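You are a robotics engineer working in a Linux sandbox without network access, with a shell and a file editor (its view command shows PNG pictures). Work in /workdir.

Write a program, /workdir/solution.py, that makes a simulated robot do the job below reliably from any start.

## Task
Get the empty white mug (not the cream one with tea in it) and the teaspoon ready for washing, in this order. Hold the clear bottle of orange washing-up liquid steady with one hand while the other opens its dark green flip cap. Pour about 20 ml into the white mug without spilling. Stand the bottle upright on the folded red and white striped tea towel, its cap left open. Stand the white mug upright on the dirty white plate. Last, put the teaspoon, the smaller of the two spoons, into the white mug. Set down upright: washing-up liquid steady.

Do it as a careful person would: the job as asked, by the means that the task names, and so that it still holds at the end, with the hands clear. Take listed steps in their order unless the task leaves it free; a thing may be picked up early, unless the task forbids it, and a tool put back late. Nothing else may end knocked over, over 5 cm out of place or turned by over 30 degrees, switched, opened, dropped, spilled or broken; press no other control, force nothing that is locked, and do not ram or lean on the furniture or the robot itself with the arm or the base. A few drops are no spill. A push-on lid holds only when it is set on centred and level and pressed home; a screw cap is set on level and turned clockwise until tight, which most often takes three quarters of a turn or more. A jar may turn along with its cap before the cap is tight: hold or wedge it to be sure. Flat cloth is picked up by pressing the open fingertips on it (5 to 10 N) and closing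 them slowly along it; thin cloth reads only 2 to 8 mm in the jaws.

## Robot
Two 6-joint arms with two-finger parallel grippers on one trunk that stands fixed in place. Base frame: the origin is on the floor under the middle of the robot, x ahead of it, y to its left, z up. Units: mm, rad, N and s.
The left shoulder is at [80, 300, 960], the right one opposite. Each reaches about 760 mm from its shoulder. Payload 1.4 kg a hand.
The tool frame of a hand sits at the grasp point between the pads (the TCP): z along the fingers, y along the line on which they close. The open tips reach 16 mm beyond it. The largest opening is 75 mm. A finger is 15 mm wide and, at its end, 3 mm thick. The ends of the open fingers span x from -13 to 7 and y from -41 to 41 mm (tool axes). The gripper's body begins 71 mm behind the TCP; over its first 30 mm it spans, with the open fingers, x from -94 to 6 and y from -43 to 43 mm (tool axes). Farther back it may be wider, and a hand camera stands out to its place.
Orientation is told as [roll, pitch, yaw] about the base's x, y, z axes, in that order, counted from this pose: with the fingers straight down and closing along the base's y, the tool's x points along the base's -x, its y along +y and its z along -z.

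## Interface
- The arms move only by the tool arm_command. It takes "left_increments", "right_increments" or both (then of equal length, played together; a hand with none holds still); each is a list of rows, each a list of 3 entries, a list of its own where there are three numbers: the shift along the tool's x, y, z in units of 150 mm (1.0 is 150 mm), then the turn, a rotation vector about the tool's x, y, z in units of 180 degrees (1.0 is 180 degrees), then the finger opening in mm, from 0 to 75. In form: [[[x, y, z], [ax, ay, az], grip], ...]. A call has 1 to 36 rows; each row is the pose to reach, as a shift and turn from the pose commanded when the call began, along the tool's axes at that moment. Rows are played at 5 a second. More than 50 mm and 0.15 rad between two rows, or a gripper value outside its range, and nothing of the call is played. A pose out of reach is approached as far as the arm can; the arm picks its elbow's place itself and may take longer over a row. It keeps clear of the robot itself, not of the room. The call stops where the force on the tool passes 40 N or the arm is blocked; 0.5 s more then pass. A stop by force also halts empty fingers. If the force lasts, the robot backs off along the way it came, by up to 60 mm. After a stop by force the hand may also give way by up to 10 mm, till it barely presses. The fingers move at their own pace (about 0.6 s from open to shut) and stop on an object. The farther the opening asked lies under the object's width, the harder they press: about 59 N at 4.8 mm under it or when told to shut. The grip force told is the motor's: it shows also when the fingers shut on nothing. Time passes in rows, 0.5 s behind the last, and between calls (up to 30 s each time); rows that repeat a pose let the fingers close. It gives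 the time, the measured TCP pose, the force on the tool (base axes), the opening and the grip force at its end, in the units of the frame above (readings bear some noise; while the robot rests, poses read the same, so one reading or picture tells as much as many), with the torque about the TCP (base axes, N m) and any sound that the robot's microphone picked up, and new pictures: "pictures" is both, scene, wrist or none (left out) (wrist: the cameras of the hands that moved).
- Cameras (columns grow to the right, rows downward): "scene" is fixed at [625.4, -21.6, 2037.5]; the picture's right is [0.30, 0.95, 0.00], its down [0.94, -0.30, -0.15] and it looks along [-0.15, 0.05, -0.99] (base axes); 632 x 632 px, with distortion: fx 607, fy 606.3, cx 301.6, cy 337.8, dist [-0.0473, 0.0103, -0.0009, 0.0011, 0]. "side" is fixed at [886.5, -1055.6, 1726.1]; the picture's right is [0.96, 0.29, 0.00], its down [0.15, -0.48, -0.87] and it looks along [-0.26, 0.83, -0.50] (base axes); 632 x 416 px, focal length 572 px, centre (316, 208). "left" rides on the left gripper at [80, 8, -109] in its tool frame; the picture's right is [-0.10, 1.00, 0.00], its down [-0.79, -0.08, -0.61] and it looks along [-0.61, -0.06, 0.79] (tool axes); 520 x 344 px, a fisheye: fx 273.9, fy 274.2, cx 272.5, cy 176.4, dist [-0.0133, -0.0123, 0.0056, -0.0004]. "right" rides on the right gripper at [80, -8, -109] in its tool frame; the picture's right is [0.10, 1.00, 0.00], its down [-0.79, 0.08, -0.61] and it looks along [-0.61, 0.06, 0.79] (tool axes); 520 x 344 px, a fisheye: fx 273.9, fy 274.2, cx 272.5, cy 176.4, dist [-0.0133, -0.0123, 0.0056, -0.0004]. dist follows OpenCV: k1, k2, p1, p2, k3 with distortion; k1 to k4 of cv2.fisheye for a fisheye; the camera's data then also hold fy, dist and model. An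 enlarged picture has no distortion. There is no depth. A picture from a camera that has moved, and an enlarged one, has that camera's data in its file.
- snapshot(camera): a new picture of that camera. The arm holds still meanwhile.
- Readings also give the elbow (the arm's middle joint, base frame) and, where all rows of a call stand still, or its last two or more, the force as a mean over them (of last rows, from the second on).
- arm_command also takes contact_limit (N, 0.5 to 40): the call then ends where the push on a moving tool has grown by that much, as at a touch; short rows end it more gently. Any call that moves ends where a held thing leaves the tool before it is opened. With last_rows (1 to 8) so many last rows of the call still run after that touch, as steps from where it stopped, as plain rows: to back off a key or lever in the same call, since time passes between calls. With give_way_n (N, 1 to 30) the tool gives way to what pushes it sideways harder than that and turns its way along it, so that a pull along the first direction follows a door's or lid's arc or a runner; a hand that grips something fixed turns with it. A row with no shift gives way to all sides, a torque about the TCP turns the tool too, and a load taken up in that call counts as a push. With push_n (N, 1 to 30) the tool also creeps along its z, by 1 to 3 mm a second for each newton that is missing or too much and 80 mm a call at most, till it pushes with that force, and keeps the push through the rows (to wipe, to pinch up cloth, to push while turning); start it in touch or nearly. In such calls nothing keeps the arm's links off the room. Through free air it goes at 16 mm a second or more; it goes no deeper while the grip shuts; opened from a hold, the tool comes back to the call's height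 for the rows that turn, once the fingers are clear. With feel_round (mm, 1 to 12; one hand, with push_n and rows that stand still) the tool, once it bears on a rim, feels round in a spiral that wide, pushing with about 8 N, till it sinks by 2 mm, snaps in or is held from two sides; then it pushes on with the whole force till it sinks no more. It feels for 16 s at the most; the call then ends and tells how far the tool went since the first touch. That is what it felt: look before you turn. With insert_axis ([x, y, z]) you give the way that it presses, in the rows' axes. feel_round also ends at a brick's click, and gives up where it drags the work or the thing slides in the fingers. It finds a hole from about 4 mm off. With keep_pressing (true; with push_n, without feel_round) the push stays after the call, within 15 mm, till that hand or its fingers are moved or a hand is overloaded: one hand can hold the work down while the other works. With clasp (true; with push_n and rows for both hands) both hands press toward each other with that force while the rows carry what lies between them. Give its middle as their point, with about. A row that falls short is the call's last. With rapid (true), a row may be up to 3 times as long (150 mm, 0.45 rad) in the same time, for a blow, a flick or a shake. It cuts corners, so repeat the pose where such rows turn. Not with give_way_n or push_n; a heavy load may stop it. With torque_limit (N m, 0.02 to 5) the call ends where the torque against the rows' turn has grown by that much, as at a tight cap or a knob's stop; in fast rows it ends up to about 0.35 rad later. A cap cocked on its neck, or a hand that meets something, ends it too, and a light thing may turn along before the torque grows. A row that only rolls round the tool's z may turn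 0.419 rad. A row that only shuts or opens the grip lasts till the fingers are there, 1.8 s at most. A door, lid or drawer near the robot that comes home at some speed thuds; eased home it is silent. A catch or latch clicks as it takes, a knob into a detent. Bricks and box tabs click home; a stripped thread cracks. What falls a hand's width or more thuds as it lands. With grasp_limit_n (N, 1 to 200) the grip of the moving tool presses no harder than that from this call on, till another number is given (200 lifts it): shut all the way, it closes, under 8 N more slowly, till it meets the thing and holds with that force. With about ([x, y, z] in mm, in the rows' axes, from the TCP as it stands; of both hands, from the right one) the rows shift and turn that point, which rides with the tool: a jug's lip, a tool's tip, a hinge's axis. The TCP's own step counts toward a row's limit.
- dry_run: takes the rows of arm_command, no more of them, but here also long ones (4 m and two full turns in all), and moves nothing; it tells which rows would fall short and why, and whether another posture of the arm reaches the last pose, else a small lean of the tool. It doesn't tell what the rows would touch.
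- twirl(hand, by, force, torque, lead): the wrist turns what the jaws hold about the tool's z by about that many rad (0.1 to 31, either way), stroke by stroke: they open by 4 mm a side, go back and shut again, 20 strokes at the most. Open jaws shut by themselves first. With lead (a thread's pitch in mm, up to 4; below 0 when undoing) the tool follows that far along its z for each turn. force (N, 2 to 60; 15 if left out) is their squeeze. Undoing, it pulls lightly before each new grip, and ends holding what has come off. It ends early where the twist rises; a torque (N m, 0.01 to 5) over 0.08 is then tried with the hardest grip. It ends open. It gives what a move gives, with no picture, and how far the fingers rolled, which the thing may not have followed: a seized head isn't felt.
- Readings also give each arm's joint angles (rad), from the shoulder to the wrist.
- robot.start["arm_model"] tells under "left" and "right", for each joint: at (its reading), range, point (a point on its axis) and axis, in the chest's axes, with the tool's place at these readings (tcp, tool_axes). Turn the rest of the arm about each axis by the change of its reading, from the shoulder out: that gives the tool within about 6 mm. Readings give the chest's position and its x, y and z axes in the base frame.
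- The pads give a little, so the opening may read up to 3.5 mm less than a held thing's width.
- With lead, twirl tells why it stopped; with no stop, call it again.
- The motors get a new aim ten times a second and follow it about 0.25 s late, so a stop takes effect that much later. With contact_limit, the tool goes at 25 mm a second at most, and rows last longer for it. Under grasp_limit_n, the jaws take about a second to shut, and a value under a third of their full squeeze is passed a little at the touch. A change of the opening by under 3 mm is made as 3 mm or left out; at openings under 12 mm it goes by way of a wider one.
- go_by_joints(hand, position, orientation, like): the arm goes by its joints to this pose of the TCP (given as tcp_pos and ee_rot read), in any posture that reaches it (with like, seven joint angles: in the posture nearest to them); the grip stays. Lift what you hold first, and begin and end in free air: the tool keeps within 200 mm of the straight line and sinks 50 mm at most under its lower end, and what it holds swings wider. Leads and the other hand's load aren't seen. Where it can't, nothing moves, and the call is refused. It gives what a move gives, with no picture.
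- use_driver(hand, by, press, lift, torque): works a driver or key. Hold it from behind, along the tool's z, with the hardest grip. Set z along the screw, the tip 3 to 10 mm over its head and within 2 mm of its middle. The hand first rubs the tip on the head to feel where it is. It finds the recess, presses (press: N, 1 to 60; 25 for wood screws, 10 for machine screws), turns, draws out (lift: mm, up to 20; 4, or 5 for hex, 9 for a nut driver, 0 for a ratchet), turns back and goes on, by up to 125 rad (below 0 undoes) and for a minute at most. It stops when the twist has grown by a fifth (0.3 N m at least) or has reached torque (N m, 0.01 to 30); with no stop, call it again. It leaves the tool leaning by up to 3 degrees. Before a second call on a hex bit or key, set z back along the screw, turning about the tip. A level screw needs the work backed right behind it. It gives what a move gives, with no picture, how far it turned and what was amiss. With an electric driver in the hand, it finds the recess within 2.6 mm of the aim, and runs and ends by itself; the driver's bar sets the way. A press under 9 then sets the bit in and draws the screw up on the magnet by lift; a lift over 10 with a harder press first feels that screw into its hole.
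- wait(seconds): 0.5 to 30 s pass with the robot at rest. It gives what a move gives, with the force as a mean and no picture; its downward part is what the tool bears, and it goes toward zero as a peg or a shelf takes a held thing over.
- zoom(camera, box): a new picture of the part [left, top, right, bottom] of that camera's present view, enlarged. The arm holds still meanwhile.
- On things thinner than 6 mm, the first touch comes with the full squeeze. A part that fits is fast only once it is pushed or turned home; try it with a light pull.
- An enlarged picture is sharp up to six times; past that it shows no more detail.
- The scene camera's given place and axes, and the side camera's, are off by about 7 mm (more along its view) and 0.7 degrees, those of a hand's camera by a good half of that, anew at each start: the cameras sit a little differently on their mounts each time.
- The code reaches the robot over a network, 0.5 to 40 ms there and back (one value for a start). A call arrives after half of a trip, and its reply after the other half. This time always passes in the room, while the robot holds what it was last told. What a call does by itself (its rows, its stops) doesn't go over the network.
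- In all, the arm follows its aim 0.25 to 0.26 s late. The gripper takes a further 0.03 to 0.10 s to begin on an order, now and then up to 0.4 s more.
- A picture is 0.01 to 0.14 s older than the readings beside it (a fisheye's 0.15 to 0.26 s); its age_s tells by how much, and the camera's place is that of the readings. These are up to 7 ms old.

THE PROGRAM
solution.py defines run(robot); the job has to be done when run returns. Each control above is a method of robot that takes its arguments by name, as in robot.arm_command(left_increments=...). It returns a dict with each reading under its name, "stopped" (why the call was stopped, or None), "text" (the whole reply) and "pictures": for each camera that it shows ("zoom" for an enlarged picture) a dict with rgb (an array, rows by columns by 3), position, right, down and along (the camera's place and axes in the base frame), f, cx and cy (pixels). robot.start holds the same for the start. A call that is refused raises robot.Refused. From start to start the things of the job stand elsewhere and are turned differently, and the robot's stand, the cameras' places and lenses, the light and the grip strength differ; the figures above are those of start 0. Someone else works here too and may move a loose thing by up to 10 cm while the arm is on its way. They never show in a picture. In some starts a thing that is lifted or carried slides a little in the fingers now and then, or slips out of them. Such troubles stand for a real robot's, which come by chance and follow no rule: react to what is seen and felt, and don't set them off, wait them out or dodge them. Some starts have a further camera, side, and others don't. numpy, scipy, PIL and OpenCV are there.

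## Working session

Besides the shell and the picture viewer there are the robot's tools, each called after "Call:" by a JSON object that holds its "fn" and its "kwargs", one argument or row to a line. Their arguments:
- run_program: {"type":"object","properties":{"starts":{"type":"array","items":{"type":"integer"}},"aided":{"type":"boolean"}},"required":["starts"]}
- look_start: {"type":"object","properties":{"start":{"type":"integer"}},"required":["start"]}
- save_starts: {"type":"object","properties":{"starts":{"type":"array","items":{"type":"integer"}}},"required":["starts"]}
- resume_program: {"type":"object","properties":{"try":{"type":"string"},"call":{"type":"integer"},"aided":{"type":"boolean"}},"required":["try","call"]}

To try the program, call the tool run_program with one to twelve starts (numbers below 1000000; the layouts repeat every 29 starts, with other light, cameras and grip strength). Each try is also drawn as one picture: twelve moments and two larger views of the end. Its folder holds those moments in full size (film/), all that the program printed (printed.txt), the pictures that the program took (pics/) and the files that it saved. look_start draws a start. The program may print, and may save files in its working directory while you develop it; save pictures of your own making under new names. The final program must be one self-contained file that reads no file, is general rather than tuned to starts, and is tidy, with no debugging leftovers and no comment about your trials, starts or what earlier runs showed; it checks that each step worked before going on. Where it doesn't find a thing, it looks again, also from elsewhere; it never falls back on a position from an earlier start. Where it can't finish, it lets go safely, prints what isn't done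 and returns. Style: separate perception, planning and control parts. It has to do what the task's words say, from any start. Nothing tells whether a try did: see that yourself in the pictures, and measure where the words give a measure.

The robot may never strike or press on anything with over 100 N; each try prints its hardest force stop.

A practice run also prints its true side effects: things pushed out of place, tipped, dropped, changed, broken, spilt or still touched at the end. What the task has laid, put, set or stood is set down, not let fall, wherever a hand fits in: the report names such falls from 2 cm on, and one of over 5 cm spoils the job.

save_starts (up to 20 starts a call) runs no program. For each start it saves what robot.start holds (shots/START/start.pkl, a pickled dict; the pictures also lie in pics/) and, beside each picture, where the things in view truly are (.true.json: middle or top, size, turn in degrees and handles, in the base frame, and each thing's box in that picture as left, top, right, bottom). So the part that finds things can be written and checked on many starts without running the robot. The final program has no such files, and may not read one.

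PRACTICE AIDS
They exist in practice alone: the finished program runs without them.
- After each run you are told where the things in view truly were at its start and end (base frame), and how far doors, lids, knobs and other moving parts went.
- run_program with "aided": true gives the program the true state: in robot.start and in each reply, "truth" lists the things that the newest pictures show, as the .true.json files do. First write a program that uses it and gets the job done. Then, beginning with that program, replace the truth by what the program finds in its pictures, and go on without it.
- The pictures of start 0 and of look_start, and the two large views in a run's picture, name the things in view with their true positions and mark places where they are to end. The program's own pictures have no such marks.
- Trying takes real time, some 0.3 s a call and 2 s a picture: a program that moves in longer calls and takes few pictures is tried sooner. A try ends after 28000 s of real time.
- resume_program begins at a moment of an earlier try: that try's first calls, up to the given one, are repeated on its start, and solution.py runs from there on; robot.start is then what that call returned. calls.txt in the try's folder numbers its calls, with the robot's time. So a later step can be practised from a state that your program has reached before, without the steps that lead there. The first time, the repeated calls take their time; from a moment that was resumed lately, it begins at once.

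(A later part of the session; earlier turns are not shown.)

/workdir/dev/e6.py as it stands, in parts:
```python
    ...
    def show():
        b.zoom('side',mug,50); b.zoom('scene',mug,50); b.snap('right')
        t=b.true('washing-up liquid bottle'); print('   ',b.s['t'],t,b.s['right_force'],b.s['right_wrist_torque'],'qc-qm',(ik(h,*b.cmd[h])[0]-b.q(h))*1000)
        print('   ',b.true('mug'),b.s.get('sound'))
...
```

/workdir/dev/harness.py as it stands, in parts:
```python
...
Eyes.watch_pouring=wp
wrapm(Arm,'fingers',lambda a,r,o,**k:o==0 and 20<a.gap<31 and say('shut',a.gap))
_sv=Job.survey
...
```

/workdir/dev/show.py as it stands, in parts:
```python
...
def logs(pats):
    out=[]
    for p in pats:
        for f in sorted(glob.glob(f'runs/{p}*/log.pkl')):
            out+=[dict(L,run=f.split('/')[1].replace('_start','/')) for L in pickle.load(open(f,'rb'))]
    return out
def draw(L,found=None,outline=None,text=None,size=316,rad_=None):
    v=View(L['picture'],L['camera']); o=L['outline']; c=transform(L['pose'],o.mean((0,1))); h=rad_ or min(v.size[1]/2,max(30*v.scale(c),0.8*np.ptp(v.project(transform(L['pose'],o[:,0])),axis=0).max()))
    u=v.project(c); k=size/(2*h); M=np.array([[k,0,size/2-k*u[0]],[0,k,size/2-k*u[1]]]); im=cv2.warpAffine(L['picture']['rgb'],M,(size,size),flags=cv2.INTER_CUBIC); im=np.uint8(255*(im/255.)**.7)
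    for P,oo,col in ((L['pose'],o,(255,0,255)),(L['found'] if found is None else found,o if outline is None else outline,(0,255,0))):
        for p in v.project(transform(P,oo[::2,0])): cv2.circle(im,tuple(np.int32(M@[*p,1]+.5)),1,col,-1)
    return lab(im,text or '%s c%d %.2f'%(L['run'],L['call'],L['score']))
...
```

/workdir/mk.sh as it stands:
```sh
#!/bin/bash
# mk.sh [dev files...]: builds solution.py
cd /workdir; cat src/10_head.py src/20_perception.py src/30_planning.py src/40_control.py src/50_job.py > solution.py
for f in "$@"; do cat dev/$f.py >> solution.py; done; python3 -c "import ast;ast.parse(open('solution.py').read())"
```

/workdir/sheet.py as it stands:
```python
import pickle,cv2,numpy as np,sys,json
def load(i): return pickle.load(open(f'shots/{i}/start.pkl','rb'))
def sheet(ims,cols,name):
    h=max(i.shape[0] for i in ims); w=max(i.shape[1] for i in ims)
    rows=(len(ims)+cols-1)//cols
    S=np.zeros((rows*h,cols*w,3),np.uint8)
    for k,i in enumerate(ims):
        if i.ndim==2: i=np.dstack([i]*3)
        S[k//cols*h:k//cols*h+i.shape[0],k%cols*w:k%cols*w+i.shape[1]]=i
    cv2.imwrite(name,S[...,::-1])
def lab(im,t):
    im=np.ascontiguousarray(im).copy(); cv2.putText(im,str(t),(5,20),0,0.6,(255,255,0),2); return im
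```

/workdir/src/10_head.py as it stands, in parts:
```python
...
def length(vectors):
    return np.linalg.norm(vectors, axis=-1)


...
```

Call:
{"fn": "run_program", "kwargs": {
  "starts": [13,2,17,5],
  "aided": true
}}

```text
start 13: the program crashed; ended at 49 s after 35 calls; force stops 0; side effects: teaspoon used is still touched; picture: runs/036_start13/film.png
truly, at the start (base frame, mm): washing-up liquid bottle middle [472.0, 160.0, 1007.0], turned 71.0 degrees; flip lid middle [473.0, 160.0, 1118.0], turned to -0.0 degrees (shut 0.0, open 150.0); mug middle [577.0, 282.0, 947.0], turned -168.0 degrees; folded tea towel middle [745.0, 8.0, 908.0], turned 165.0 degrees; side plate middle [530.0, -120.0, 910.0], turned -90.0 degrees; teaspoon middle [533.0, -391.0, 907.0], turned 87.0 degrees; cutlery drawer middle [609.0, 150.0, 754.0], slid to 0.0 (shut 0.0, open 400.0); food cupboard door middle [424.0, -351.0, 503.0], turned to 0.0 degrees (shut 0.0, open 100.0); tumbler middle [600.0, -570.0, 946.0], turned -90.0 degrees; utensil drawer middle [608.0, 150.0, 600.0], slid to 0.0 (shut 0.0, open 400.0)
truly, at the end (base frame, mm): washing-up liquid bottle middle [472.0, 160.0, 1007.0], turned 71.0 degrees; flip lid middle [473.0, 160.0, 1118.0], turned to -0.0 degrees (shut 0.0, open 150.0); mug middle [577.0, 282.0, 947.0], turned -168.0 degrees; folded tea towel middle [745.0, 8.0, 908.0], turned 165.0 degrees; side plate middle [530.0, -120.0, 910.0], turned -90.0 degrees; teaspoon middle [533.0, -391.0, 907.0], turned 87.0 degrees; tumbler middle [600.0, -570.0, 946.0], turned -90.0 degrees; mug middle [740.0, -370.0, 947.0], turned -125.0 degrees; mug middle [780.0, -210.0, 947.0], turned -70.0 degrees; dish brush middle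 [730.0, -600.0, 920.0], turned -82.0 degrees; kettle switch middle [903.0, -325.0, 938.0], turned to 0.0 degrees (shut 0.0, open 14.0); dish cloth middle [885.0, -585.0, 903.0], its own corners [[804.0, -514.0, 901.0], [803.0, -520.0, 903.0], [808.0, -519.0, 904.0], [811.0, -516.0, 906.0]], 27% lying open
truly, parts that move: flip lid turns from 0 (shut) to 150 (open) degrees: -0 at the start, -0 to -0 on the way, -0 at the end; cutlery drawer slides from 0 (shut) to 400 (open) mm: 0 at the start, 0 to 0 on the way, 0 at the end; food cupboard door turns from 0 (shut) to 100 (open) degrees: 0 at the start, 0 to 0 on the way, 0 at the end; utensil drawer slides from 0 (shut) to 400 (open) mm: 0 at the start, 0 to 0 on the way, 0 at the end; kettle switch turns from 0 (shut) to 14 (open) degrees: 0 at the start, 0 to 0 on the way, 0 at the end
Traceback (most recent call last):
  File "solution.py", line 1834, in run
    try: j=Job(robot); j.run()
                       ~~~~~^^
  File "solution.py", line 1848, in jobrun
    try: _grip0(self,arm,'spoon',g)
         ~~~~~~^^^^^^^^^^^^^^^^^^^^
  File "solution.py", line 1782, in new
    r=old(self,*a,**k); after(self,r,*a,**k); return r
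  File "solution.py", line 1621, in grip
    arm.fingers(0, SQUEEZE[name])
    ~~~~~~~~~~~^^^^^^^^^^^^^^^^^^
  File "solution.py", line 1782, in new
    r=old(self,*a,**k); after(self,r,*a,**k); return r
                        ~~~~~^^^^^^^^^^^^^^^
TypeError: <lambda>() takes 3 positional arguments but 4 were given

start 2: the program crashed; ended at 49 s after 35 calls; force stops 0; side effects: teaspoon used is still touched; picture: runs/036_start2/film.png
truly, at the start (base frame, mm): washing-up liquid bottle middle [455.0, 171.0, 1007.0], turned 75.0 degrees; flip lid middle [456.0, 171.0, 1118.0], turned to -0.0 degrees (shut 0.0, open 150.0); mug middle [612.0, 261.0, 947.0], turned 20.0 degrees; folded tea towel middle [720.0, 70.0, 908.0], turned -90.0 degrees; side plate middle [530.0, -70.0, 910.0], turned -90.0 degrees; teaspoon middle [550.0, -269.0, 907.0], turned 155.0 degrees; cutlery drawer middle [609.0, 200.0, 754.0], slid to 0.0 (shut 0.0, open 400.0); tumbler middle [600.0, -520.0, 946.0], turned -90.0 degrees; food cupboard door middle [424.0, -301.0, 503.0], turned to 0.0 degrees (shut 0.0, open 100.0); utensil drawer middle [608.0, 200.0, 600.0], slid to 0.0 (shut 0.0, open 400.0); mug middle [740.0, -320.0, 947.0], turned -125.0 degrees
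truly, at the end (base frame, mm): washing-up liquid bottle middle [455.0, 171.0, 1007.0], turned 75.0 degrees; flip lid middle [456.0, 171.0, 1118.0], turned to -0.0 degrees (shut 0.0, open 150.0); mug middle [612.0, 261.0, 947.0], turned 20.0 degrees; folded tea towel middle [720.0, 70.0, 908.0], turned -90.0 degrees; side plate middle [530.0, -70.0, 910.0], turned -90.0 degrees; teaspoon middle [554.0, -264.0, 908.0], turned 157.0 degrees; mug middle [740.0, -320.0, 947.0], turned -125.0 degrees; mug middle [780.0, -160.0, 947.0], turned -70.0 degrees; tumbler middle [600.0, -520.0, 946.0], turned -90.0 degrees; kettle switch middle [903.0, -275.0, 938.0], turned to 0.0 degrees (shut 0.0, open 14.0); dish brush middle [730.0, -550.0, 920.0], turned -82.0 degrees; dish cloth middle [885.0, -535.0, 903.0], its own corners [[804.0, -464.0, 901.0], [803.0, -470.0, 903.0], [808.0, -469.0, 904.0], [811.0, -466.0, 906.0]], 27% lying open; food cupboard door middle [424.0, -301.0, 503.0], turned to 0.0 degrees (shut 0.0, open 100.0)
truly, parts that move: flip lid turns from 0 (shut) to 150 (open) degrees: -0 at the start, -0 to -0 on the way, -0 at the end; cutlery drawer slides from 0 (shut) to 400 (open) mm: 0 at the start, 0 to 0 on the way, 0 at the end; food cupboard door turns from 0 (shut) to 100 (open) degrees: 0 at the start, 0 to 0 on the way, 0 at the end; utensil drawer slides from 0 (shut) to 400 (open) mm: 0 at the start, 0 to 0 on the way, 0 at the end; kettle switch turns from 0 (shut) to 14 (open) degrees: 0 at the start, 0 to 0 on the way, 0 at the end
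Traceback (most recent call last):
  File "solution.py", line 1834, in run
    try: j=Job(robot); j.run()
                       ~~~~~^^
  File "solution.py", line 1848, in jobrun
    try: _grip0(self,arm,'spoon',g)
         ~~~~~~^^^^^^^^^^^^^^^^^^^^
  File "solution.py", line 1782, in new
    r=old(self,*a,**k); after(self,r,*a,**k); return r
  File "solution.py", line 1621, in grip
    arm.fingers(0, SQUEEZE[name])
    ~~~~~~~~~~~^^^^^^^^^^^^^^^^^^
  File "solution.py", line 1782, in new
    r=old(self,*a,**k); after(self,r,*a,**k); return r
                        ~~~~~^^^^^^^^^^^^^^^
TypeError: <lambda>() takes 3 positional arguments but 4 were given

start 17: the program crashed; ended at 45 s after 32 calls; force stops 0; side effects: teaspoon used is still touched; picture: runs/036_start17/film.png
truly, at the start (base frame, mm): washing-up liquid bottle middle [486.0, 53.0, 1007.0], turned 41.0 degrees; flip lid middle [487.0, 52.0, 1118.0], turned to -0.0 degrees (shut 0.0, open 150.0); mug middle [497.0, 259.0, 947.0], turned -37.0 degrees; folded tea towel middle [755.0, -103.0, 908.0], turned -38.0 degrees; side plate middle [480.0, -183.0, 910.0], turned 85.0 degrees; teaspoon middle [573.0, -458.0, 907.0], turned 99.0 degrees; cutlery drawer middle [609.0, 50.0, 754.0], slid to 0.0 (shut 0.0, open 400.0); food cupboard door middle [424.0, -451.0, 503.0], turned to 0.0 degrees (shut 0.0, open 100.0)
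truly, at the end (base frame, mm): washing-up liquid bottle middle [486.0, 53.0, 1007.0], turned 41.0 degrees; flip lid middle [487.0, 52.0, 1118.0], turned to -0.0 degrees (shut 0.0, open 150.0); mug middle [497.0, 259.0, 947.0], turned -37.0 degrees; folded tea towel middle [755.0, -103.0, 908.0], turned -38.0 degrees; side plate middle [480.0, -183.0, 910.0], turned 85.0 degrees; teaspoon middle [570.0, -459.0, 907.0], turned 100.0 degrees; mug middle [740.0, -470.0, 947.0], turned -125.0 degrees; tumbler middle [600.0, -670.0, 946.0], turned -90.0 degrees; mug middle [780.0, -310.0, 947.0], turned -70.0 degrees; dish brush middle [730.0, -700.0, 920.0], turned -82.0 degrees; kettle switch middle [903.0, -425.0, 938.0], turned to 0.0 degrees (shut 0.0, open 14.0); dish cloth middle [885.0, -685.0, 903.0], its own corners [[804.0, -614.0, 901.0], [803.0, -620.0, 903.0], [808.0, -619.0, 904.0], [811.0, -616.0, 906.0]], 27% lying open; kettle middle [1000.0, -401.0, 1014.0], turned -90.0 degrees; food cupboard door middle [424.0, -451.0, 503.0], turned to 0.0 degrees (shut 0.0, open 100.0); kettle base middle [1000.0, -370.0, 911.0], turned -90.0 degrees
truly, parts that move: flip lid turns from 0 (shut) to 150 (open) degrees: -0 at the start, -0 to -0 on the way, -0 at the end; cutlery drawer slides from 0 (shut) to 400 (open) mm: 0 at the start, 0 to 0 on the way, 0 at the end; food cupboard door turns from 0 (shut) to 100 (open) degrees: 0 at the start, 0 to 0 on the way, 0 at the end; kettle switch turns from 0 (shut) to 14 (open) degrees: 0 at the start, 0 to 0 on the way, 0 at the end
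Traceback (most recent call last):
  File "solution.py", line 1834, in run
    try: j=Job(robot); j.run()
                       ~~~~~^^
  File "solution.py", line 1848, in jobrun
    try: _grip0(self,arm,'spoon',g)
         ~~~~~~^^^^^^^^^^^^^^^^^^^^
  File "solution.py", line 1782, in new
    r=old(self,*a,**k); after(self,r,*a,**k); return r
  File "solution.py", line 1621, in grip
    arm.fingers(0, SQUEEZE[name])
    ~~~~~~~~~~~^^^^^^^^^^^^^^^^^^
  File "solution.py", line 1782, in new
    r=old(self,*a,**k); after(self,r,*a,**k); return r
                        ~~~~~^^^^^^^^^^^^^^^
TypeError: <lambda>() takes 3 positional arguments but 4 were given

start 5: the program crashed; ended at 46 s after 35 calls; force stops 0; side effects: teaspoon used is still touched; picture: runs/036_start5/film.png
truly, at the start (base frame, mm): washing-up liquid bottle middle [555.0, 126.0, 1007.0], turned 39.0 degrees; flip lid middle [556.0, 125.0, 1118.0], turned to -0.0 degrees (shut 0.0, open 150.0); mug middle [548.0, 338.0, 947.0], turned 152.0 degrees; folded tea towel middle [738.0, 23.0, 908.0], turned 120.0 degrees; side plate middle [485.0, -186.0, 910.0], turned 89.0 degrees; teaspoon middle [564.0, -403.0, 907.0], turned 14.0 degrees; cutlery drawer middle [609.0, 150.0, 754.0], slid to 0.0 (shut 0.0, open 400.0); tumbler middle [600.0, -570.0, 946.0], turned -90.0 degrees; food cupboard door middle [424.0, -351.0, 503.0], turned to 0.0 degrees (shut 0.0, open 100.0); utensil drawer middle [608.0, 150.0, 600.0], slid to 0.0 (shut 0.0, open 400.0); mug middle [740.0, -370.0, 947.0], turned -125.0 degrees
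truly, at the end (base frame, mm): washing-up liquid bottle middle [555.0, 126.0, 1007.0], turned 39.0 degrees; flip lid middle [556.0, 125.0, 1118.0], turned to -0.0 degrees (shut 0.0, open 150.0); mug middle [548.0, 338.0, 947.0], turned 152.0 degrees; folded tea towel middle [738.0, 23.0, 908.0], turned 120.0 degrees; side plate middle [485.0, -186.0, 910.0], turned 89.0 degrees; teaspoon middle [565.0, -398.0, 908.0], turned 15.0 degrees; tumbler middle [600.0, -570.0, 946.0], turned -90.0 degrees; mug middle [740.0, -370.0, 947.0], turned -125.0 degrees; dish brush middle [730.0, -600.0, 920.0], turned -82.0 degrees; mug middle [780.0, -210.0, 947.0], turned -70.0 degrees; kettle switch middle [903.0, -325.0, 938.0], turned to 0.0 degrees (shut 0.0, open 14.0); dish cloth middle [885.0, -585.0, 903.0], its own corners [[804.0, -514.0, 901.0], [803.0, -520.0, 903.0], [808.0, -519.0, 904.0], [811.0, -516.0, 906.0]], 27% lying open; food cupboard door middle [424.0, -351.0, 503.0], turned to 0.0 degrees (shut 0.0, open 100.0)
truly, parts that move: flip lid turns from 0 (shut) to 150 (open) degrees: -0 at the start, -0 to -0 on the way, -0 at the end; cutlery drawer slides from 0 (shut) to 400 (open) mm: 0 at the start, 0 to 0 on the way, 0 at the end; food cupboard door turns from 0 (shut) to 100 (open) degrees: 0 at the start, 0 to 0 on the way, 0 at the end; utensil drawer slides from 0 (shut) to 400 (open) mm: 0 at the start, 0 to 0 on the way, 0 at the end; kettle switch turns from 0 (shut) to 14 (open) degrees: 0 at the start, 0 to 0 on the way, 0 at the end
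Traceback (most recent call last):
  File "solution.py", line 1834, in run
    try: j=Job(robot); j.run()
                       ~~~~~^^
  File "solution.py", line 1848, in jobrun
    try: _grip0(self,arm,'spoon',g)
         ~~~~~~^^^^^^^^^^^^^^^^^^^^
  File "solution.py", line 1782, in new
    r=old(self,*a,**k); after(self,r,*a,**k); return r
  File "solution.py", line 1621, in grip
    arm.fingers(0, SQUEEZE[name])
    ~~~~~~~~~~~^^^^^^^^^^^^^^^^^^
  File "solution.py", line 1782, in new
    r=old(self,*a,**k); after(self,r,*a,**k); return r
                        ~~~~~^^^^^^^^^^^^^^^
TypeError: <lambda>() takes 3 positional arguments but 4 were given
```

```bash
cd /workdir && sed -i "s/lambda a,r,o,\*\*k:o==0/lambda a,r,o,*x,**k:o==0/" dev/harness.py && ./mk.sh harness s2
```

```text
(no output)
```

Call:
{"fn": "run_program", "kwargs": {
  "starts": [13,2,17],
  "aided": true
}}

```text
start 13: the program ran to its end; ended at 497 s after 379 calls; force stops 0; side effects: none; picture: runs/037_start13/film.png
truly, at the start (base frame, mm): washing-up liquid bottle middle [472.0, 160.0, 1007.0], turned 71.0 degrees; flip lid middle [473.0, 160.0, 1118.0], turned to -0.0 degrees (shut 0.0, open 150.0); mug middle [577.0, 282.0, 947.0], turned -168.0 degrees; folded tea towel middle [745.0, 8.0, 908.0], turned 165.0 degrees; side plate middle [530.0, -120.0, 910.0], turned -90.0 degrees; teaspoon middle [533.0, -391.0, 907.0], turned 87.0 degrees; cutlery drawer middle [609.0, 150.0, 754.0], slid to 0.0 (shut 0.0, open 400.0); food cupboard door middle [424.0, -351.0, 503.0], turned to 0.0 degrees (shut 0.0, open 100.0); tumbler middle [600.0, -570.0, 946.0], turned -90.0 degrees; utensil drawer middle [608.0, 150.0, 600.0], slid to 0.0 (shut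 0.0, open 400.0)
truly, at the end (base frame, mm): washing-up liquid bottle middle [472.0, 160.0, 1007.0], turned 71.0 degrees; flip lid middle [473.0, 160.0, 1118.0], turned to -0.0 degrees (shut 0.0, open 150.0); mug middle [577.0, 282.0, 947.0], turned -168.0 degrees; folded tea towel middle [745.0, 8.0, 908.0], turned 165.0 degrees; side plate middle [530.0, -120.0, 910.0], turned -90.0 degrees; teaspoon middle [483.0, -374.0, 907.0], turned 115.0 degrees
truly, parts that move: flip lid turns from 0 (shut) to 150 (open) degrees: -0 at the start, -0 to -0 on the way, -0 at the end; cutlery drawer slides from 0 (shut) to 400 (open) mm: 0 at the start, 0 to 0 on the way, 0 at the end; food cupboard door turns from 0 (shut) to 100 (open) degrees: 0 at the start, 0 to 0 on the way, 0 at the end; utensil drawer slides from 0 (shut) to 400 (open) mm: 0 at the start, 0 to 0 on the way, 0 at the end; kettle switch turns from 0 (shut) to 14 (open) degrees: 0 at the start, 0 to 0 on the way, 0 at the end
OK  F200 r x4 s9 y-162 p62 t0 gap 4.9 miss [-0.5  0.9 -0.4] up gap 4.9 d[-8.1  7.6 -0.3] yaw-2 t12 >
OK  F14 r x4 s0 y180 p54 t13 gap 5.2 miss [ 6.  -2.2 -4. ] up gap 5.2 d[7.6 6.2 3.9] yaw-3 t13 >
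OK  F200 r x-26 s0 y180 p72 t13 gap 6.7 miss [ 1.6  0.7 -0. ] up gap 6.7 d[11.7 -4.7 -1. ] yaw-1 t2 >
OK  F14 r x-36 s0 y180 p63 t0 gap 7.2 miss [ 2.3 -2.4 -0.8] up gap 7.2 d[7.2 9.  1.5] yaw0 t10 >
OK  F200 r x4 s-25 y139 p54 t18 gap 4.1 miss [8.  1.1 0.1] up gap 4.1 d[  1.2 -15.8  -0.8] yaw-1 t16 >
OK  F14 r x-36 s0 y180 p54 t18 gap 6.8 miss [-0.7  5.6 -4.9] up gap 6.8 d[ 9.9 -6.5  5.4] yaw0 t11 >
OK  F200 r x4 s0 y180 p45 t18 gap 4.5 miss [-1.2 -5.1 -4.5] up gap 4.5 d[ 0.1 10.   2.8] yaw0 t3 >
OK  F14 r x4 s25 y-148 p47 t5 gap 5.0 miss [5.1 0.  0.6] up gap 5.0 d[ 8.5 15.8 -0.9] yaw2 t12 >
BAD F200 r x-36 s0 y180 p63 t13 gap 1.3 miss [ 5.4  2.1 -0. ] the fingers missed the spoon
OK  F14 r x4 s-25 y127 p59 t13 gap 5.4 miss [ 3.4 -4.1  2.3] up gap 5.4 d[16.9 -2.3 -3.4] yaw-3 t15 >
OK  F200 r x4 s9 y-162 p62 t3 gap 4.7 miss [ 2.4 -3.9 -2. ] up gap 4.7 d[11.7  7.4  0.3] yaw-1 t13 >
OK  F14 r x4 s0 y180 p63 t13 gap 5.0 miss [-3.5  5.3 -4.3] up gap 5.0 d[10.2 -4.4  3.8] yaw1 t10 >

start 2: the program ran to its end; ended at 490 s after 373 calls; force stops 0; side effects: none; picture: runs/037_start2/film.png
truly, at the start (base frame, mm): washing-up liquid bottle middle [455.0, 171.0, 1007.0], turned 75.0 degrees; flip lid middle [456.0, 171.0, 1118.0], turned to -0.0 degrees (shut 0.0, open 150.0); mug middle [612.0, 261.0, 947.0], turned 20.0 degrees; folded tea towel middle [720.0, 70.0, 908.0], turned -90.0 degrees; side plate middle [530.0, -70.0, 910.0], turned -90.0 degrees; teaspoon middle [550.0, -269.0, 907.0], turned 155.0 degrees; cutlery drawer middle [609.0, 200.0, 754.0], slid to 0.0 (shut 0.0, open 400.0); tumbler middle [600.0, -520.0, 946.0], turned -90.0 degrees; food cupboard door middle [424.0, -301.0, 503.0], turned to 0.0 degrees (shut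 0.0, open 100.0); utensil drawer middle [608.0, 200.0, 600.0], slid to 0.0 (shut 0.0, open 400.0); mug middle [740.0, -320.0, 947.0], turned -125.0 degrees
truly, at the end (base frame, mm): washing-up liquid bottle middle [455.0, 171.0, 1007.0], turned 75.0 degrees; flip lid middle [456.0, 171.0, 1118.0], turned to -0.0 degrees (shut 0.0, open 150.0); mug middle [612.0, 261.0, 947.0], turned 20.0 degrees; folded tea towel middle [720.0, 70.0, 908.0], turned -90.0 degrees; side plate middle [530.0, -70.0, 910.0], turned -90.0 degrees; teaspoon middle [513.0, -240.0, 907.0], turned -169.0 degrees; tumbler middle [600.0, -520.0, 946.0], turned -90.0 degrees
truly, parts that move: flip lid turns from 0 (shut) to 150 (open) degrees: -0 at the start, -0 to -0 on the way, -0 at the end; cutlery drawer slides from 0 (shut) to 400 (open) mm: 0 at the start, 0 to 0 on the way, 0 at the end; food cupboard door turns from 0 (shut) to 100 (open) degrees: 0 at the start, 0 to 0 on the way, 0 at the end; utensil drawer slides from 0 (shut) to 400 (open) mm: 0 at the start, 0 to 0 on the way, 0 at the end; kettle switch turns from 0 (shut) to 14 (open) degrees: 0 at the start, 0 to 0 on the way, 0 at the end; kettle lid turns from 0 (shut) to 82 (open) degrees: -0 at the start, -0 to -0 on the way, -0 at the end
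OK  F200 r x4 s-17 y157 p51 t0 gap 4.7 miss [ 2.9 -2.2 -0.5] up gap 4.7 d[ 4.7 -0.4 -0.2] yaw0 t18 >
OK  F14 r x4 s9 y-138 p76 t13 gap 5.7 miss [ 3.1 -2.6 -1. ] up gap 5.7 d[9.1 7.9 0.1] yaw-1 t15 >
OK  F200 r x-36 s0 y0 p88 t18 gap 6.8 miss [-7.6 -0.   3.7] up gap 6.8 d[-1.3  5.3 -2.2] yaw1 t12 >
OK  F14 r x4 s9 y17 p62 t18 gap 4.7 miss [ 0.9 -1.9  2.6] up gap 4.7 d[-4.2 -7.8 -2.8] yaw0 t14 >
OK  F200 r x-26 s0 y0 p63 t18 gap 6.0 miss [ 4.8  4.6 -2. ] up gap 6.0 d[-7.8 -0.5 -0.3] yaw0 t3 >
OK  F14 r x-36 s0 y0 p63 t0 gap 7.0 miss [-2.8  7.2 -2.7] up gap 7.0 d[-5.4 -1.   1.7] yaw-2 t10 >
BAD F200 r x4 s9 y12 p54 t13 gap 26.8 miss [ 1.6  1.1 35.6] the right hand does not see the spoon where it was
OK  F14 r x4 s9 y25 p69 t13 gap 5.5 miss [ 5.6 -2.   1.4] up gap 5.5 d[-13.6  -1.3  -1.4] yaw0 t7 >
OK  F200 r x4 s0 y0 p88 t5 gap 4.7 miss [ 1.   0.1 -0.3] up gap 4.7 d[-3.   4.5 -0.5] yaw0 t2 >
OK  F14 r x-26 s0 y180 p79 t5 gap 7.0 miss [-3.7  3.9 -2.3] up gap 7.0 d[ 3.1 -7.9  3.1] yaw-2 t7 >
OK  F200 r x4 s0 y180 p79 t13 gap 5.2 miss [ 2.5  0.2 -3.4] up gap 5.2 d[7.4 3.5 3.1] yaw-2 t14 >
OK  F14 r x4 s17 y-157 p51 t13 gap 5.2 miss [ 6.3 -1.4 -0.6] up gap 5.2 d[10.2  2.4  0. ] yaw-1 t15 >

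start 17: the program ran to its end; ended at 466 s after 351 calls; force stops 0; side effects: none; picture: runs/037_start17/film.png
truly, at the start (base frame, mm): washing-up liquid bottle middle [486.0, 53.0, 1007.0], turned 41.0 degrees; flip lid middle [487.0, 52.0, 1118.0], turned to -0.0 degrees (shut 0.0, open 150.0); mug middle [497.0, 259.0, 947.0], turned -37.0 degrees; folded tea towel middle [755.0, -103.0, 908.0], turned -38.0 degrees; side plate middle [480.0, -183.0, 910.0], turned 85.0 degrees; teaspoon middle [573.0, -458.0, 907.0], turned 99.0 degrees; cutlery drawer middle [609.0, 50.0, 754.0], slid to 0.0 (shut 0.0, open 400.0); food cupboard door middle [424.0, -451.0, 503.0], turned to 0.0 degrees (shut 0.0, open 100.0)
truly, at the end (base frame, mm): washing-up liquid bottle middle [486.0, 53.0, 1007.0], turned 41.0 degrees; flip lid middle [487.0, 52.0, 1118.0], turned to -0.0 degrees (shut 0.0, open 150.0); mug middle [497.0, 259.0, 947.0], turned -37.0 degrees; folded tea towel middle [755.0, -103.0, 908.0], turned -38.0 degrees; side plate middle [480.0, -183.0, 910.0], turned 85.0 degrees; teaspoon middle [514.0, -362.0, 907.0], turned 180.0 degrees
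truly, parts that move: flip lid turns from 0 (shut) to 150 (open) degrees: -0 at the start, -0 to -0 on the way, -0 at the end; cutlery drawer slides from 0 (shut) to 400 (open) mm: 0 at the start, 0 to 0 on the way, 0 at the end; food cupboard door turns from 0 (shut) to 100 (open) degrees: 0 at the start, 0 to 0 on the way, 0 at the end; kettle switch turns from 0 (shut) to 14 (open) degrees: 0 at the start, 0 to 0 on the way, 0 at the end
OK  F200 r x-36 s0 y180 p45 t0 gap 7.3 miss [ 2.5 -2.5  4.1] up gap 7.3 d[10.1 -9.1 -3.7] yaw3 t1 >
OK  F14 r x-26 s0 y180 p72 t0 gap 6.8 miss [-3.8 -1.3 -3.4] up gap 6.8 d[  2.6 -10.4   2.7] yaw0 t3 >
BAD F200 r x4 s-17 y138 p65 t5 gap 26.7 miss [-1.  -0.8 30.8] the right hand does not see the spoon where it was
OK  F14 r x4 s-25 y94 p64 t5 gap 5.7 miss [ 3.5 -1.5  1.2] up gap 5.7 d[-7.2  4.5 -3. ] yaw-1 t9 >
BAD F200 r x-36 s0 y180 p63 t13 gap 6.2 miss [-2.   0.2 -0.6] up gap 6.2 d[-16.8   0.2  -0.3] yaw0 t15 > the spoon has slipped
OK  F14 r x-26 s0 y180 p88 t5 gap 7.0 miss [-0.8  2.2 -2.4] up gap 7.0 d[12.4 -5.6  1.2] yaw0 t6 >
OK  F200 r x-36 s0 y180 p72 t5 gap 7.0 miss [-4.8  0.8 -4.8] up gap 7.0 d[ -4.3 -11.9   4.1] yaw0 t3 >
OK  F14 r x4 s0 y180 p79 t0 gap 5.7 miss [-7.1 -1.  -5.7] up gap 5.7 d[ -3.5 -12.1   4.2] yaw-2 t15 >
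BAD F200 r x4 s17 y30 p59 t13 gap 1.6 miss [ 5.5 -1.3 -1.8] the fingers missed the spoon
BAD F14 r x4 s-25 y127 p59 t13 gap 2.2 miss [ 9.5 -5.9  1.3] the fingers missed the spoon
BAD F200 r x-26 s0 y180 p54 t13 gap 1.4 miss [11.  -2.7 -6.6] the fingers missed the spoon
OK  F14 r x-26 s0 y180 p72 t13 gap 7.0 miss [11.5 -4.3 -6.9] up gap 7.0 d[-5.5  3.4  5.4] yaw0 t2 >
```

```bash
cd /workdir && export PYTHONPATH=$PYTHONPATH:. && python3 - <<'E'
__name__='x'
exec(open('dev/show.py').read())
Ls=[L for L in logs(['035','037']) if L['name']=='spoon']
print(np.round(sorted(L['score'] for L in Ls),2)[:30])
bad=sorted(Ls,key=lambda L:L['score'])[:6]+sorted(Ls,key=lambda L:-length(L['twist'][:3]))[:4]
for L in bad: print(L['run'],L['call'],np.round(L['twist'][:3],1),np.round(np.degrees(L['twist'][3:]),1),np.sqrt(L['args'][0].diagonal()[:3]).round(1))
sheet([draw(L) for L in bad],5,'view/a.png')
E
```

```text
[0.1  0.11 0.14 0.26 0.44 0.44 0.44 0.45 0.45 0.46 0.46 0.46 0.46 0.46
 0.46 0.47 0.47 0.48 0.48 0.48 0.48 0.49 0.49 0.49 0.5  0.5  0.5  0.5
 0.51 0.51]
035/2 24 [-4.5 -3.  -6.5] [-0.5  1.   1.7] [4.8 5.  3.6]
037/2 208 [ 4.3 -6.7 -3. ] [-1.1 -0.4  3.6] [4.6 4.6 3.6]
035/5 129 [ 3.2  2.8 -3.3] [ 1.1  0.4 -5.2] [4.6 4.7 3.6]
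037/17 88 [-11.6  15.6  -1.5] [1.4 1.8 4.3] [4.7 4.5 3.3]
037/17 50 [-5.5 -0.2  7.4] [-1.2  0.3 -0.7] [5.4 6.1 3.3]
035/2 156 [-6.6 -0.6  2.9] [ 0.6 -0.7 -3.9] [5.6 5.1 4. ]
035/17 94 [-22.1 -12.2 -20. ] [-0.9  4.9  0.4] [5.5 5.2 4. ]
035/17 143 [20.2 -5.3 19.1] [-0.9 -3.3 -0.6] [5.9 5.5 3.5]
037/17 88 [-11.6  15.6  -1.5] [1.4 1.8 4.3] [4.7 4.5 3.3]
035/13 85 [ 10.2 -12.3  -5.5] [ 0.7 -1.1 -2.5] [4.7 4.6 3.7]
```

View /workdir/view/a.png

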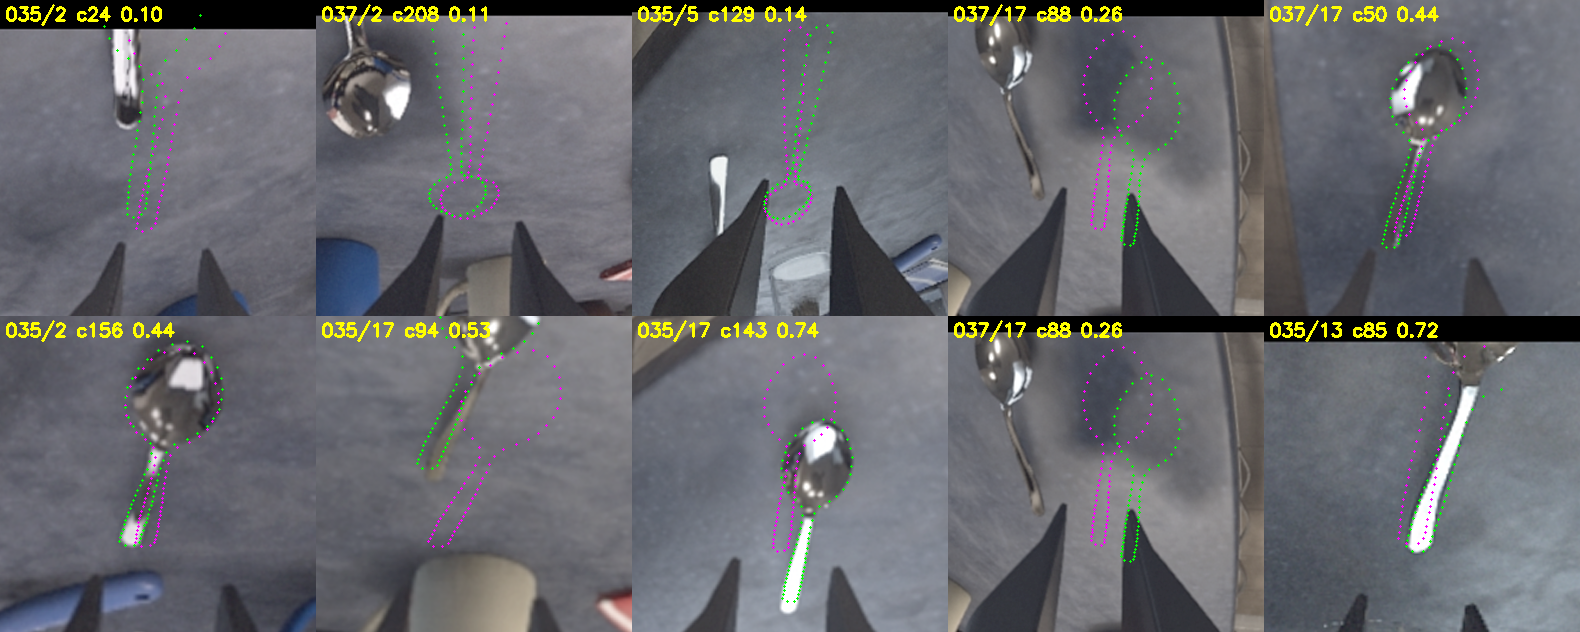

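```bash
cd /workdir && wc -l src/*.py dev/*.py && cat mk.sh && cat src/50_job.py
```

```text
   188 src/10_head.py
   682 src/20_perception.py
   411 src/30_planning.py
   167 src/40_control.py
   280 src/50_job.py
    16 dev/c1.py
    21 dev/c2.py
    28 dev/e1.py
    19 dev/e2.py
    21 dev/e3.py
    32 dev/e4.py
    22 dev/e5.py
    23 dev/e6.py
    21 dev/e7.py
    12 dev/e8.py
    17 dev/handview.py
   108 dev/harness.py
    18 dev/layouts.py
   107 dev/lib0.py
    12 dev/looks.py
    29 dev/s1.py
    23 dev/s2.py
    23 dev/show.py
    18 dev/t_cl.py
    39 dev/t_geo.py
    11 dev/t_map.py
    11 dev/t_mug.py
    58 dev/t_plan.py
    23 dev/t_scene.py
  2440 total
#!/bin/bash
# mk.sh [dev files...]: builds solution.py
cd /workdir; cat src/10_head.py src/20_perception.py src/30_planning.py src/40_control.py src/50_job.py > solution.py
for f in "$@"; do cat dev/$f.py >> solution.py; done; python3 -c "import ast;ast.parse(open('solution.py').read())"
# ======================================================================================
# The job
# ======================================================================================

ROUNDS = 8
WEIGHT = {"bottle": 2.9, "mug": 2.6, "spoon": 0.0}
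HELD_WIDTH = {"bottle": (26, 52), "mug": (1.0, 12), "spoon": (2.2, 13)}
SQUEEZE = {"bottle": 200, "mug": 200, "spoon": 200}
LID_WIDTH, LID_OPEN = (24, 30.2), rad(105)
DOSE, FLOW = 20.0, 8.5
READY_TILT, POURING_TILT = rad(72), rad(108)
LOOKOUTS = np.array([[swivel, 0.1, 1.2, 1.3, np.pi / 2, 0.0] for swivel in (0.4, -0.2)])


class Job:
    def __init__(self, robot):
        self.link = Link(robot)
        self.arms = [Arm(self.link, side) for side in ("left", "right")]
        self.eyes = Eyes(self.link, self.arms)
        self.scene = self.eyes.scene
        self.planner = Planner(self.scene, self.arms)
        self.pours = 0

    def run(self):
        for arm in self.arms:
            arm.glide(shift(-30, 0, 125) @ arm.pose, BRISK)
            arm.follow(np.linspace(arm.joints, PARKED, 30), BRISK)
        for _ in range(ROUNDS):
            try:
                self.clear_hands()
                self.survey()
                if self.undone():
                    self.calibrate()
                for _ in range(8):
                    if not self.undone():
                        return
                    self.undone()[0][1]()
            except Trouble as trouble:
                print(f"Looking again, as {trouble}.")
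        self.give_up()

    def give_up(self):
        try:
            self.clear_hands()
        except Trouble as trouble:
            print(f"The hands could not be cleared, as {trouble}.")
        print("Not done:", "; ".join(step for step, _ in self.undone()))

    def undone(self):
        scene = self.scene
        steps = [("open the cap", scene.lid_angle > LID_OPEN, self.open_cap),
                 ("pour into the mug", self.pours > 0 and scene.liquid_in_mug or self.pours > 1, self.pour),
                 ("stand the bottle on the towel", self.stands("bottle", "towel", 55),
                  lambda: self.stand("bottle", "towel")),
                 ("stand the mug on the plate", self.stands("mug", "plate", 28), lambda: self.stand("mug", "plate")),
                 ("put the teaspoon into the mug", scene.spoon_in_mug, self.put_spoon_in)]
        return [(step, action) for step, done, action in steps if not done]

    def stands(self, name, support, tolerance):
        return ({name, support} <= set(self.scene.poses) and self.holder(name) is None
                and self.scene.distance(name, support) < tolerance)

    def holder(self, name):
        return next((arm for arm in self.arms if arm.held == name), None)

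    # --- The steps

    def open_cap(self):
        planner = self.planner
        holder, (station, yaw) = self.hold("bottle", planner.opening, then=planner.pour)
        if not np.allclose(station, self.scene.poses["bottle"]):
            self.set_down(holder, station)
        opener = planner.other(holder)

        def move(name):
            return lid_moves(self.scene.poses["bottle"], yaw)[LID_MOVES.index(name)]
        opener.fingers(LID_OPENING)
        self.look_at(opener, "bottle", move("poised"))
        self.go(opener, move("poised"))
        self.eyes.sight(opener, "cap")
        opener.settle(move("poised"))
        if self.scene.lid_angle < rad(25):
            opener.glide(move("pinch"), GENTLE)
            self.eyes.sight(opener, "cap")
            opener.settle(move("pinch"), 1.2)
            opener.fingers(0)
            if not LID_WIDTH[0] < opener.gap < LID_WIDTH[1]:
                raise Trouble("the fingers missed the lid")
            opener.trace(self.scene.poses["bottle"] @ hinged(np.linspace(0, LID_LIFT, 12))
                         @ inverse(self.scene.poses["bottle"]) @ opener.pose, GENTLE, free=False)
            opener.fingers(LID_OPENING)
        opener.glide(move("behind"), GENTLE)
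        opener.glide(move("swept"), GENTLE, free=False)
        opener.glide(move("withdrawn"))
        self.scene.lid_angle = rad(145)
        self.go(opener, PARKED)
        if not self.eyes.look_at_lid() or self.scene.lid_angle < LID_OPEN:
            raise Trouble("the lid is not seen to be open")

    def pour(self):
        arm, spot = self.hold("bottle", self.planner.pour, then=self.planner.standing_on("bottle", "towel"))
        beside = inverse(self.scene.poses["mug"]) @ spot

        def hands(tilts):
            return pouring(self.scene.poses["mug"] @ beside, np.asarray(tilts)) @ arm.grasp
        self.carry(arm, pouring(spot, np.zeros(1))[0])
        self.eyes.confirm("mug", self.robot_balls())
        try:
            arm.trace(hands(np.linspace(0, rad(58), 20)))
            self.eyes.watch_pouring(arm)
            arm.settle(hands([READY_TILT])[0], 3)
            ramp = np.linspace(READY_TILT, POURING_TILT, 4)
            self.pours, self.scene.liquid_in_mug = self.pours + 1, True
            arm.beat(hands([*ramp[1:], *[POURING_TILT] * (round(5 * DOSE / FLOW) - 3), *ramp[-2::-1]]))
        finally:
            tilt = np.arccos((arm.pose @ inverse(arm.grasp))[2, 2])
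            arm.trace(hands(np.linspace(min(tilt, READY_TILT), 0, 25)))
        self.eyes.look_for_liquid(self.robot_balls())

    def stand(self, name, support):
        arm, spot = self.hold(name, self.planner.standing_on(name, support))
        self.set_down(arm, spot, support)
        self.let_go(arm)
        self.survey()

    def put_spoon_in(self):
        self.eyes.remember_mug()
        arm, way = self.hold("spoon", self.planner.insert)
        over, inside = spoon_in_mug(self.scene.poses["mug"], *way)
        self.carry(arm, over)
        arm.settle(over @ arm.grasp)
        self.eyes.confirm("mug", self.robot_balls())
        arm.glide(inside @ arm.grasp, GENTLE, free=False)
        arm.release(OPENING["spoon"])
        arm.glide(poised("spoon in mug", inside @ arm.grasp))
        self.go(arm, PARKED)
        self.survey()

    # --- Handling things

    def hold(self, name, task, then=None):
        """Get a hold that serves a task, by way of new grasps where need be. Gives the arm and the task's plan."""
        for _ in range(4):
            arm, grasp, spot = self.planner.next_hold(name, task, then)
            if not arm.held:
                self.grip(arm, name, grasp)
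            if spot is not None:
                self.set_down(arm, spot)
                self.let_go(arm)
                self.survey()
            elif choice := task(arm, grasp):
                return arm, choice.plan
        raise Trouble(f"the {name} has been taken too often")

    def grip(self, arm, name, grasp):
        def hand():
            return self.scene.poses[name] @ grasp
        arm.fingers(OPENING[name])
        self.look_at(arm, name, hand())
        self.go(arm, poised(name, hand()))
        part = "cap" if by_collar(grasp) else name
        self.eyes.sight(arm, part)
        arm.settle(poised(name, hand()))
        if name == "spoon":
            arm.touch_down(hand(), 6, 6)
            arm.fingers(14)
            arm.bear_down(10)
        else:
            arm.glide(hand(), GENTLE)
            if name == "bottle":
                self.eyes.sight(arm, part)
            arm.settle(hand())
        arm.fingers(0, SQUEEZE[name])
        if not HELD_WIDTH[name][0] < arm.gap < HELD_WIDTH[name][1]:
            raise Trouble(f"the fingers missed the {name}")
        arm.take(name, grasp)

    def lift(self, arm):
        if not arm.lifted:
            arm.lifted = True
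            arm.weight_centre = transform(inverse(arm.grasp), 55 * UP)
            raised = shift(z=LIFT) @ self.scene.poses[arm.held] @ arm.grasp
            arm.glide(raised, CREEPING, weight=WEIGHT[arm.held])
            arm.settle(raised, 5)

    def carry(self, arm, goal):
        self.lift(arm)
        start = arm.pose @ inverse(arm.grasp)
        if arm.held == "spoon" and min(start[2, 2], goal[2, 2]) < 0.9:
            self.go(arm, goal @ arm.grasp)
        else:
            arm.follow(self.planner.carrying_way(arm, start, goal))
        self.scene.poses[arm.held] = goal

    def set_down(self, arm, spot, support=None):
        self.carry(arm, shift(z=LIFT) @ spot)
        if support:
            self.eyes.confirm(support, self.robot_balls())
        arm.settle(shift(z=LIFT) @ spot @ arm.grasp, 3)
        arm.touch_down(spot @ arm.grasp, 14)
        arm.bear_down(1)
        arm.lifted = False
        self.scene.poses[arm.held] = self.scene.supported(arm.pose @ inverse(arm.grasp))

    def let_go(self, arm):
        arm.release(OPENING[arm.held])
        self.withdraw(arm)

    def withdraw(self, arm):
        arm.glide(self.planner.retreat(arm), GENTLE)
        self.go(arm, PARKED)

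    def clear_hands(self):
        """Put down what is held and park both arms, an empty one first."""
        for arm in sorted(self.arms, key=lambda arm: arm.held is not None):
            if arm.held:
                if arm.lifted and not arm.slipped:
                    self.set_down(arm, self.planner.rest(arm))
                elif arm.lifted and arm.gap > 20:
                    arm.touch_down(shift(z=-50) @ arm.pose, 50)
                    arm.bear_down(1)
                self.let_go(arm)
            elif length(arm.joints - PARKED) > 0.2:
                arm.fingers(arm.opening or 40 + 35 * (arm.gap > 15))
                self.withdraw(arm)

    # --- Moving and looking

    def go(self, arm, goal):
        """Move through free air to joint angles or to a hand pose."""
        arm.follow(self.planner.free_way(arm, goal if goal.ndim == 1 else arm.model.solve(goal)[0]), BRISK)

    def robot_balls(self):
        return np.vstack([arm_balls(arm.model, arm.joints, arm.gap, (arm.held, arm.grasp) if arm.held else None)
                          for arm in self.arms])

    def survey(self):
        """Find the things, with both arms parked, and see what is in the mug."""
        self.eyes.renew_overview()
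        for name in ("plate", "towel", "bottle", "mug"):
            self.search(name)
        self.eyes.look_for_spoon_in_mug()
        if self.scene.spoon_in_mug:
            self.scene.poses["spoon"] = spoon_in_mug(self.scene.poses["mug"], *np.zeros(4))[1]
        else:
            self.eyes.look_for_liquid(self.robot_balls())
            self.search("spoon")
        self.eyes.map_worktop(self.robot_balls())

    def search(self, name):
        """Look for a thing from above, and else from the hands' lookouts, high over the worktop."""
        if self.eyes.find(name):
            return
        for arm, lookout in product(self.arms, LOOKOUTS):
            arm.follow(np.linspace(arm.joints, lookout, 30), BRISK)
            found = self.eyes.find(name, arm)
            arm.follow(np.linspace(arm.joints, PARKED, 30), BRISK)
            if found:
                return
        raise Trouble(f"the {name} is not to be seen")

    def look_at(self, arm, name, then):
        viewpoint = self.planner.viewpoint(arm, name, then)
        if not viewpoint:
            raise Trouble(f"the {arm.side} hand finds no place to look at the {name} from")
        self.go(arm, viewpoint.plan)
        self.eyes.sight(arm, name)

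    def calibrate(self):
        """Bring each arm into agreement with the scene camera, by a look at the plate or the mug."""
        self.eyes.forget_calibration()
        for arm in self.arms:
            nearest = min(("plate", "mug"), key=lambda name: length(place_of(self.scene.poses[name]) - arm.model.origin))
            if self.planner.viewpoint(arm, nearest, arm.pose):
                self.look_at(arm, nearest, arm.pose)
                self.go(arm, PARKED)


def run(robot):
    Job(robot).run()
```

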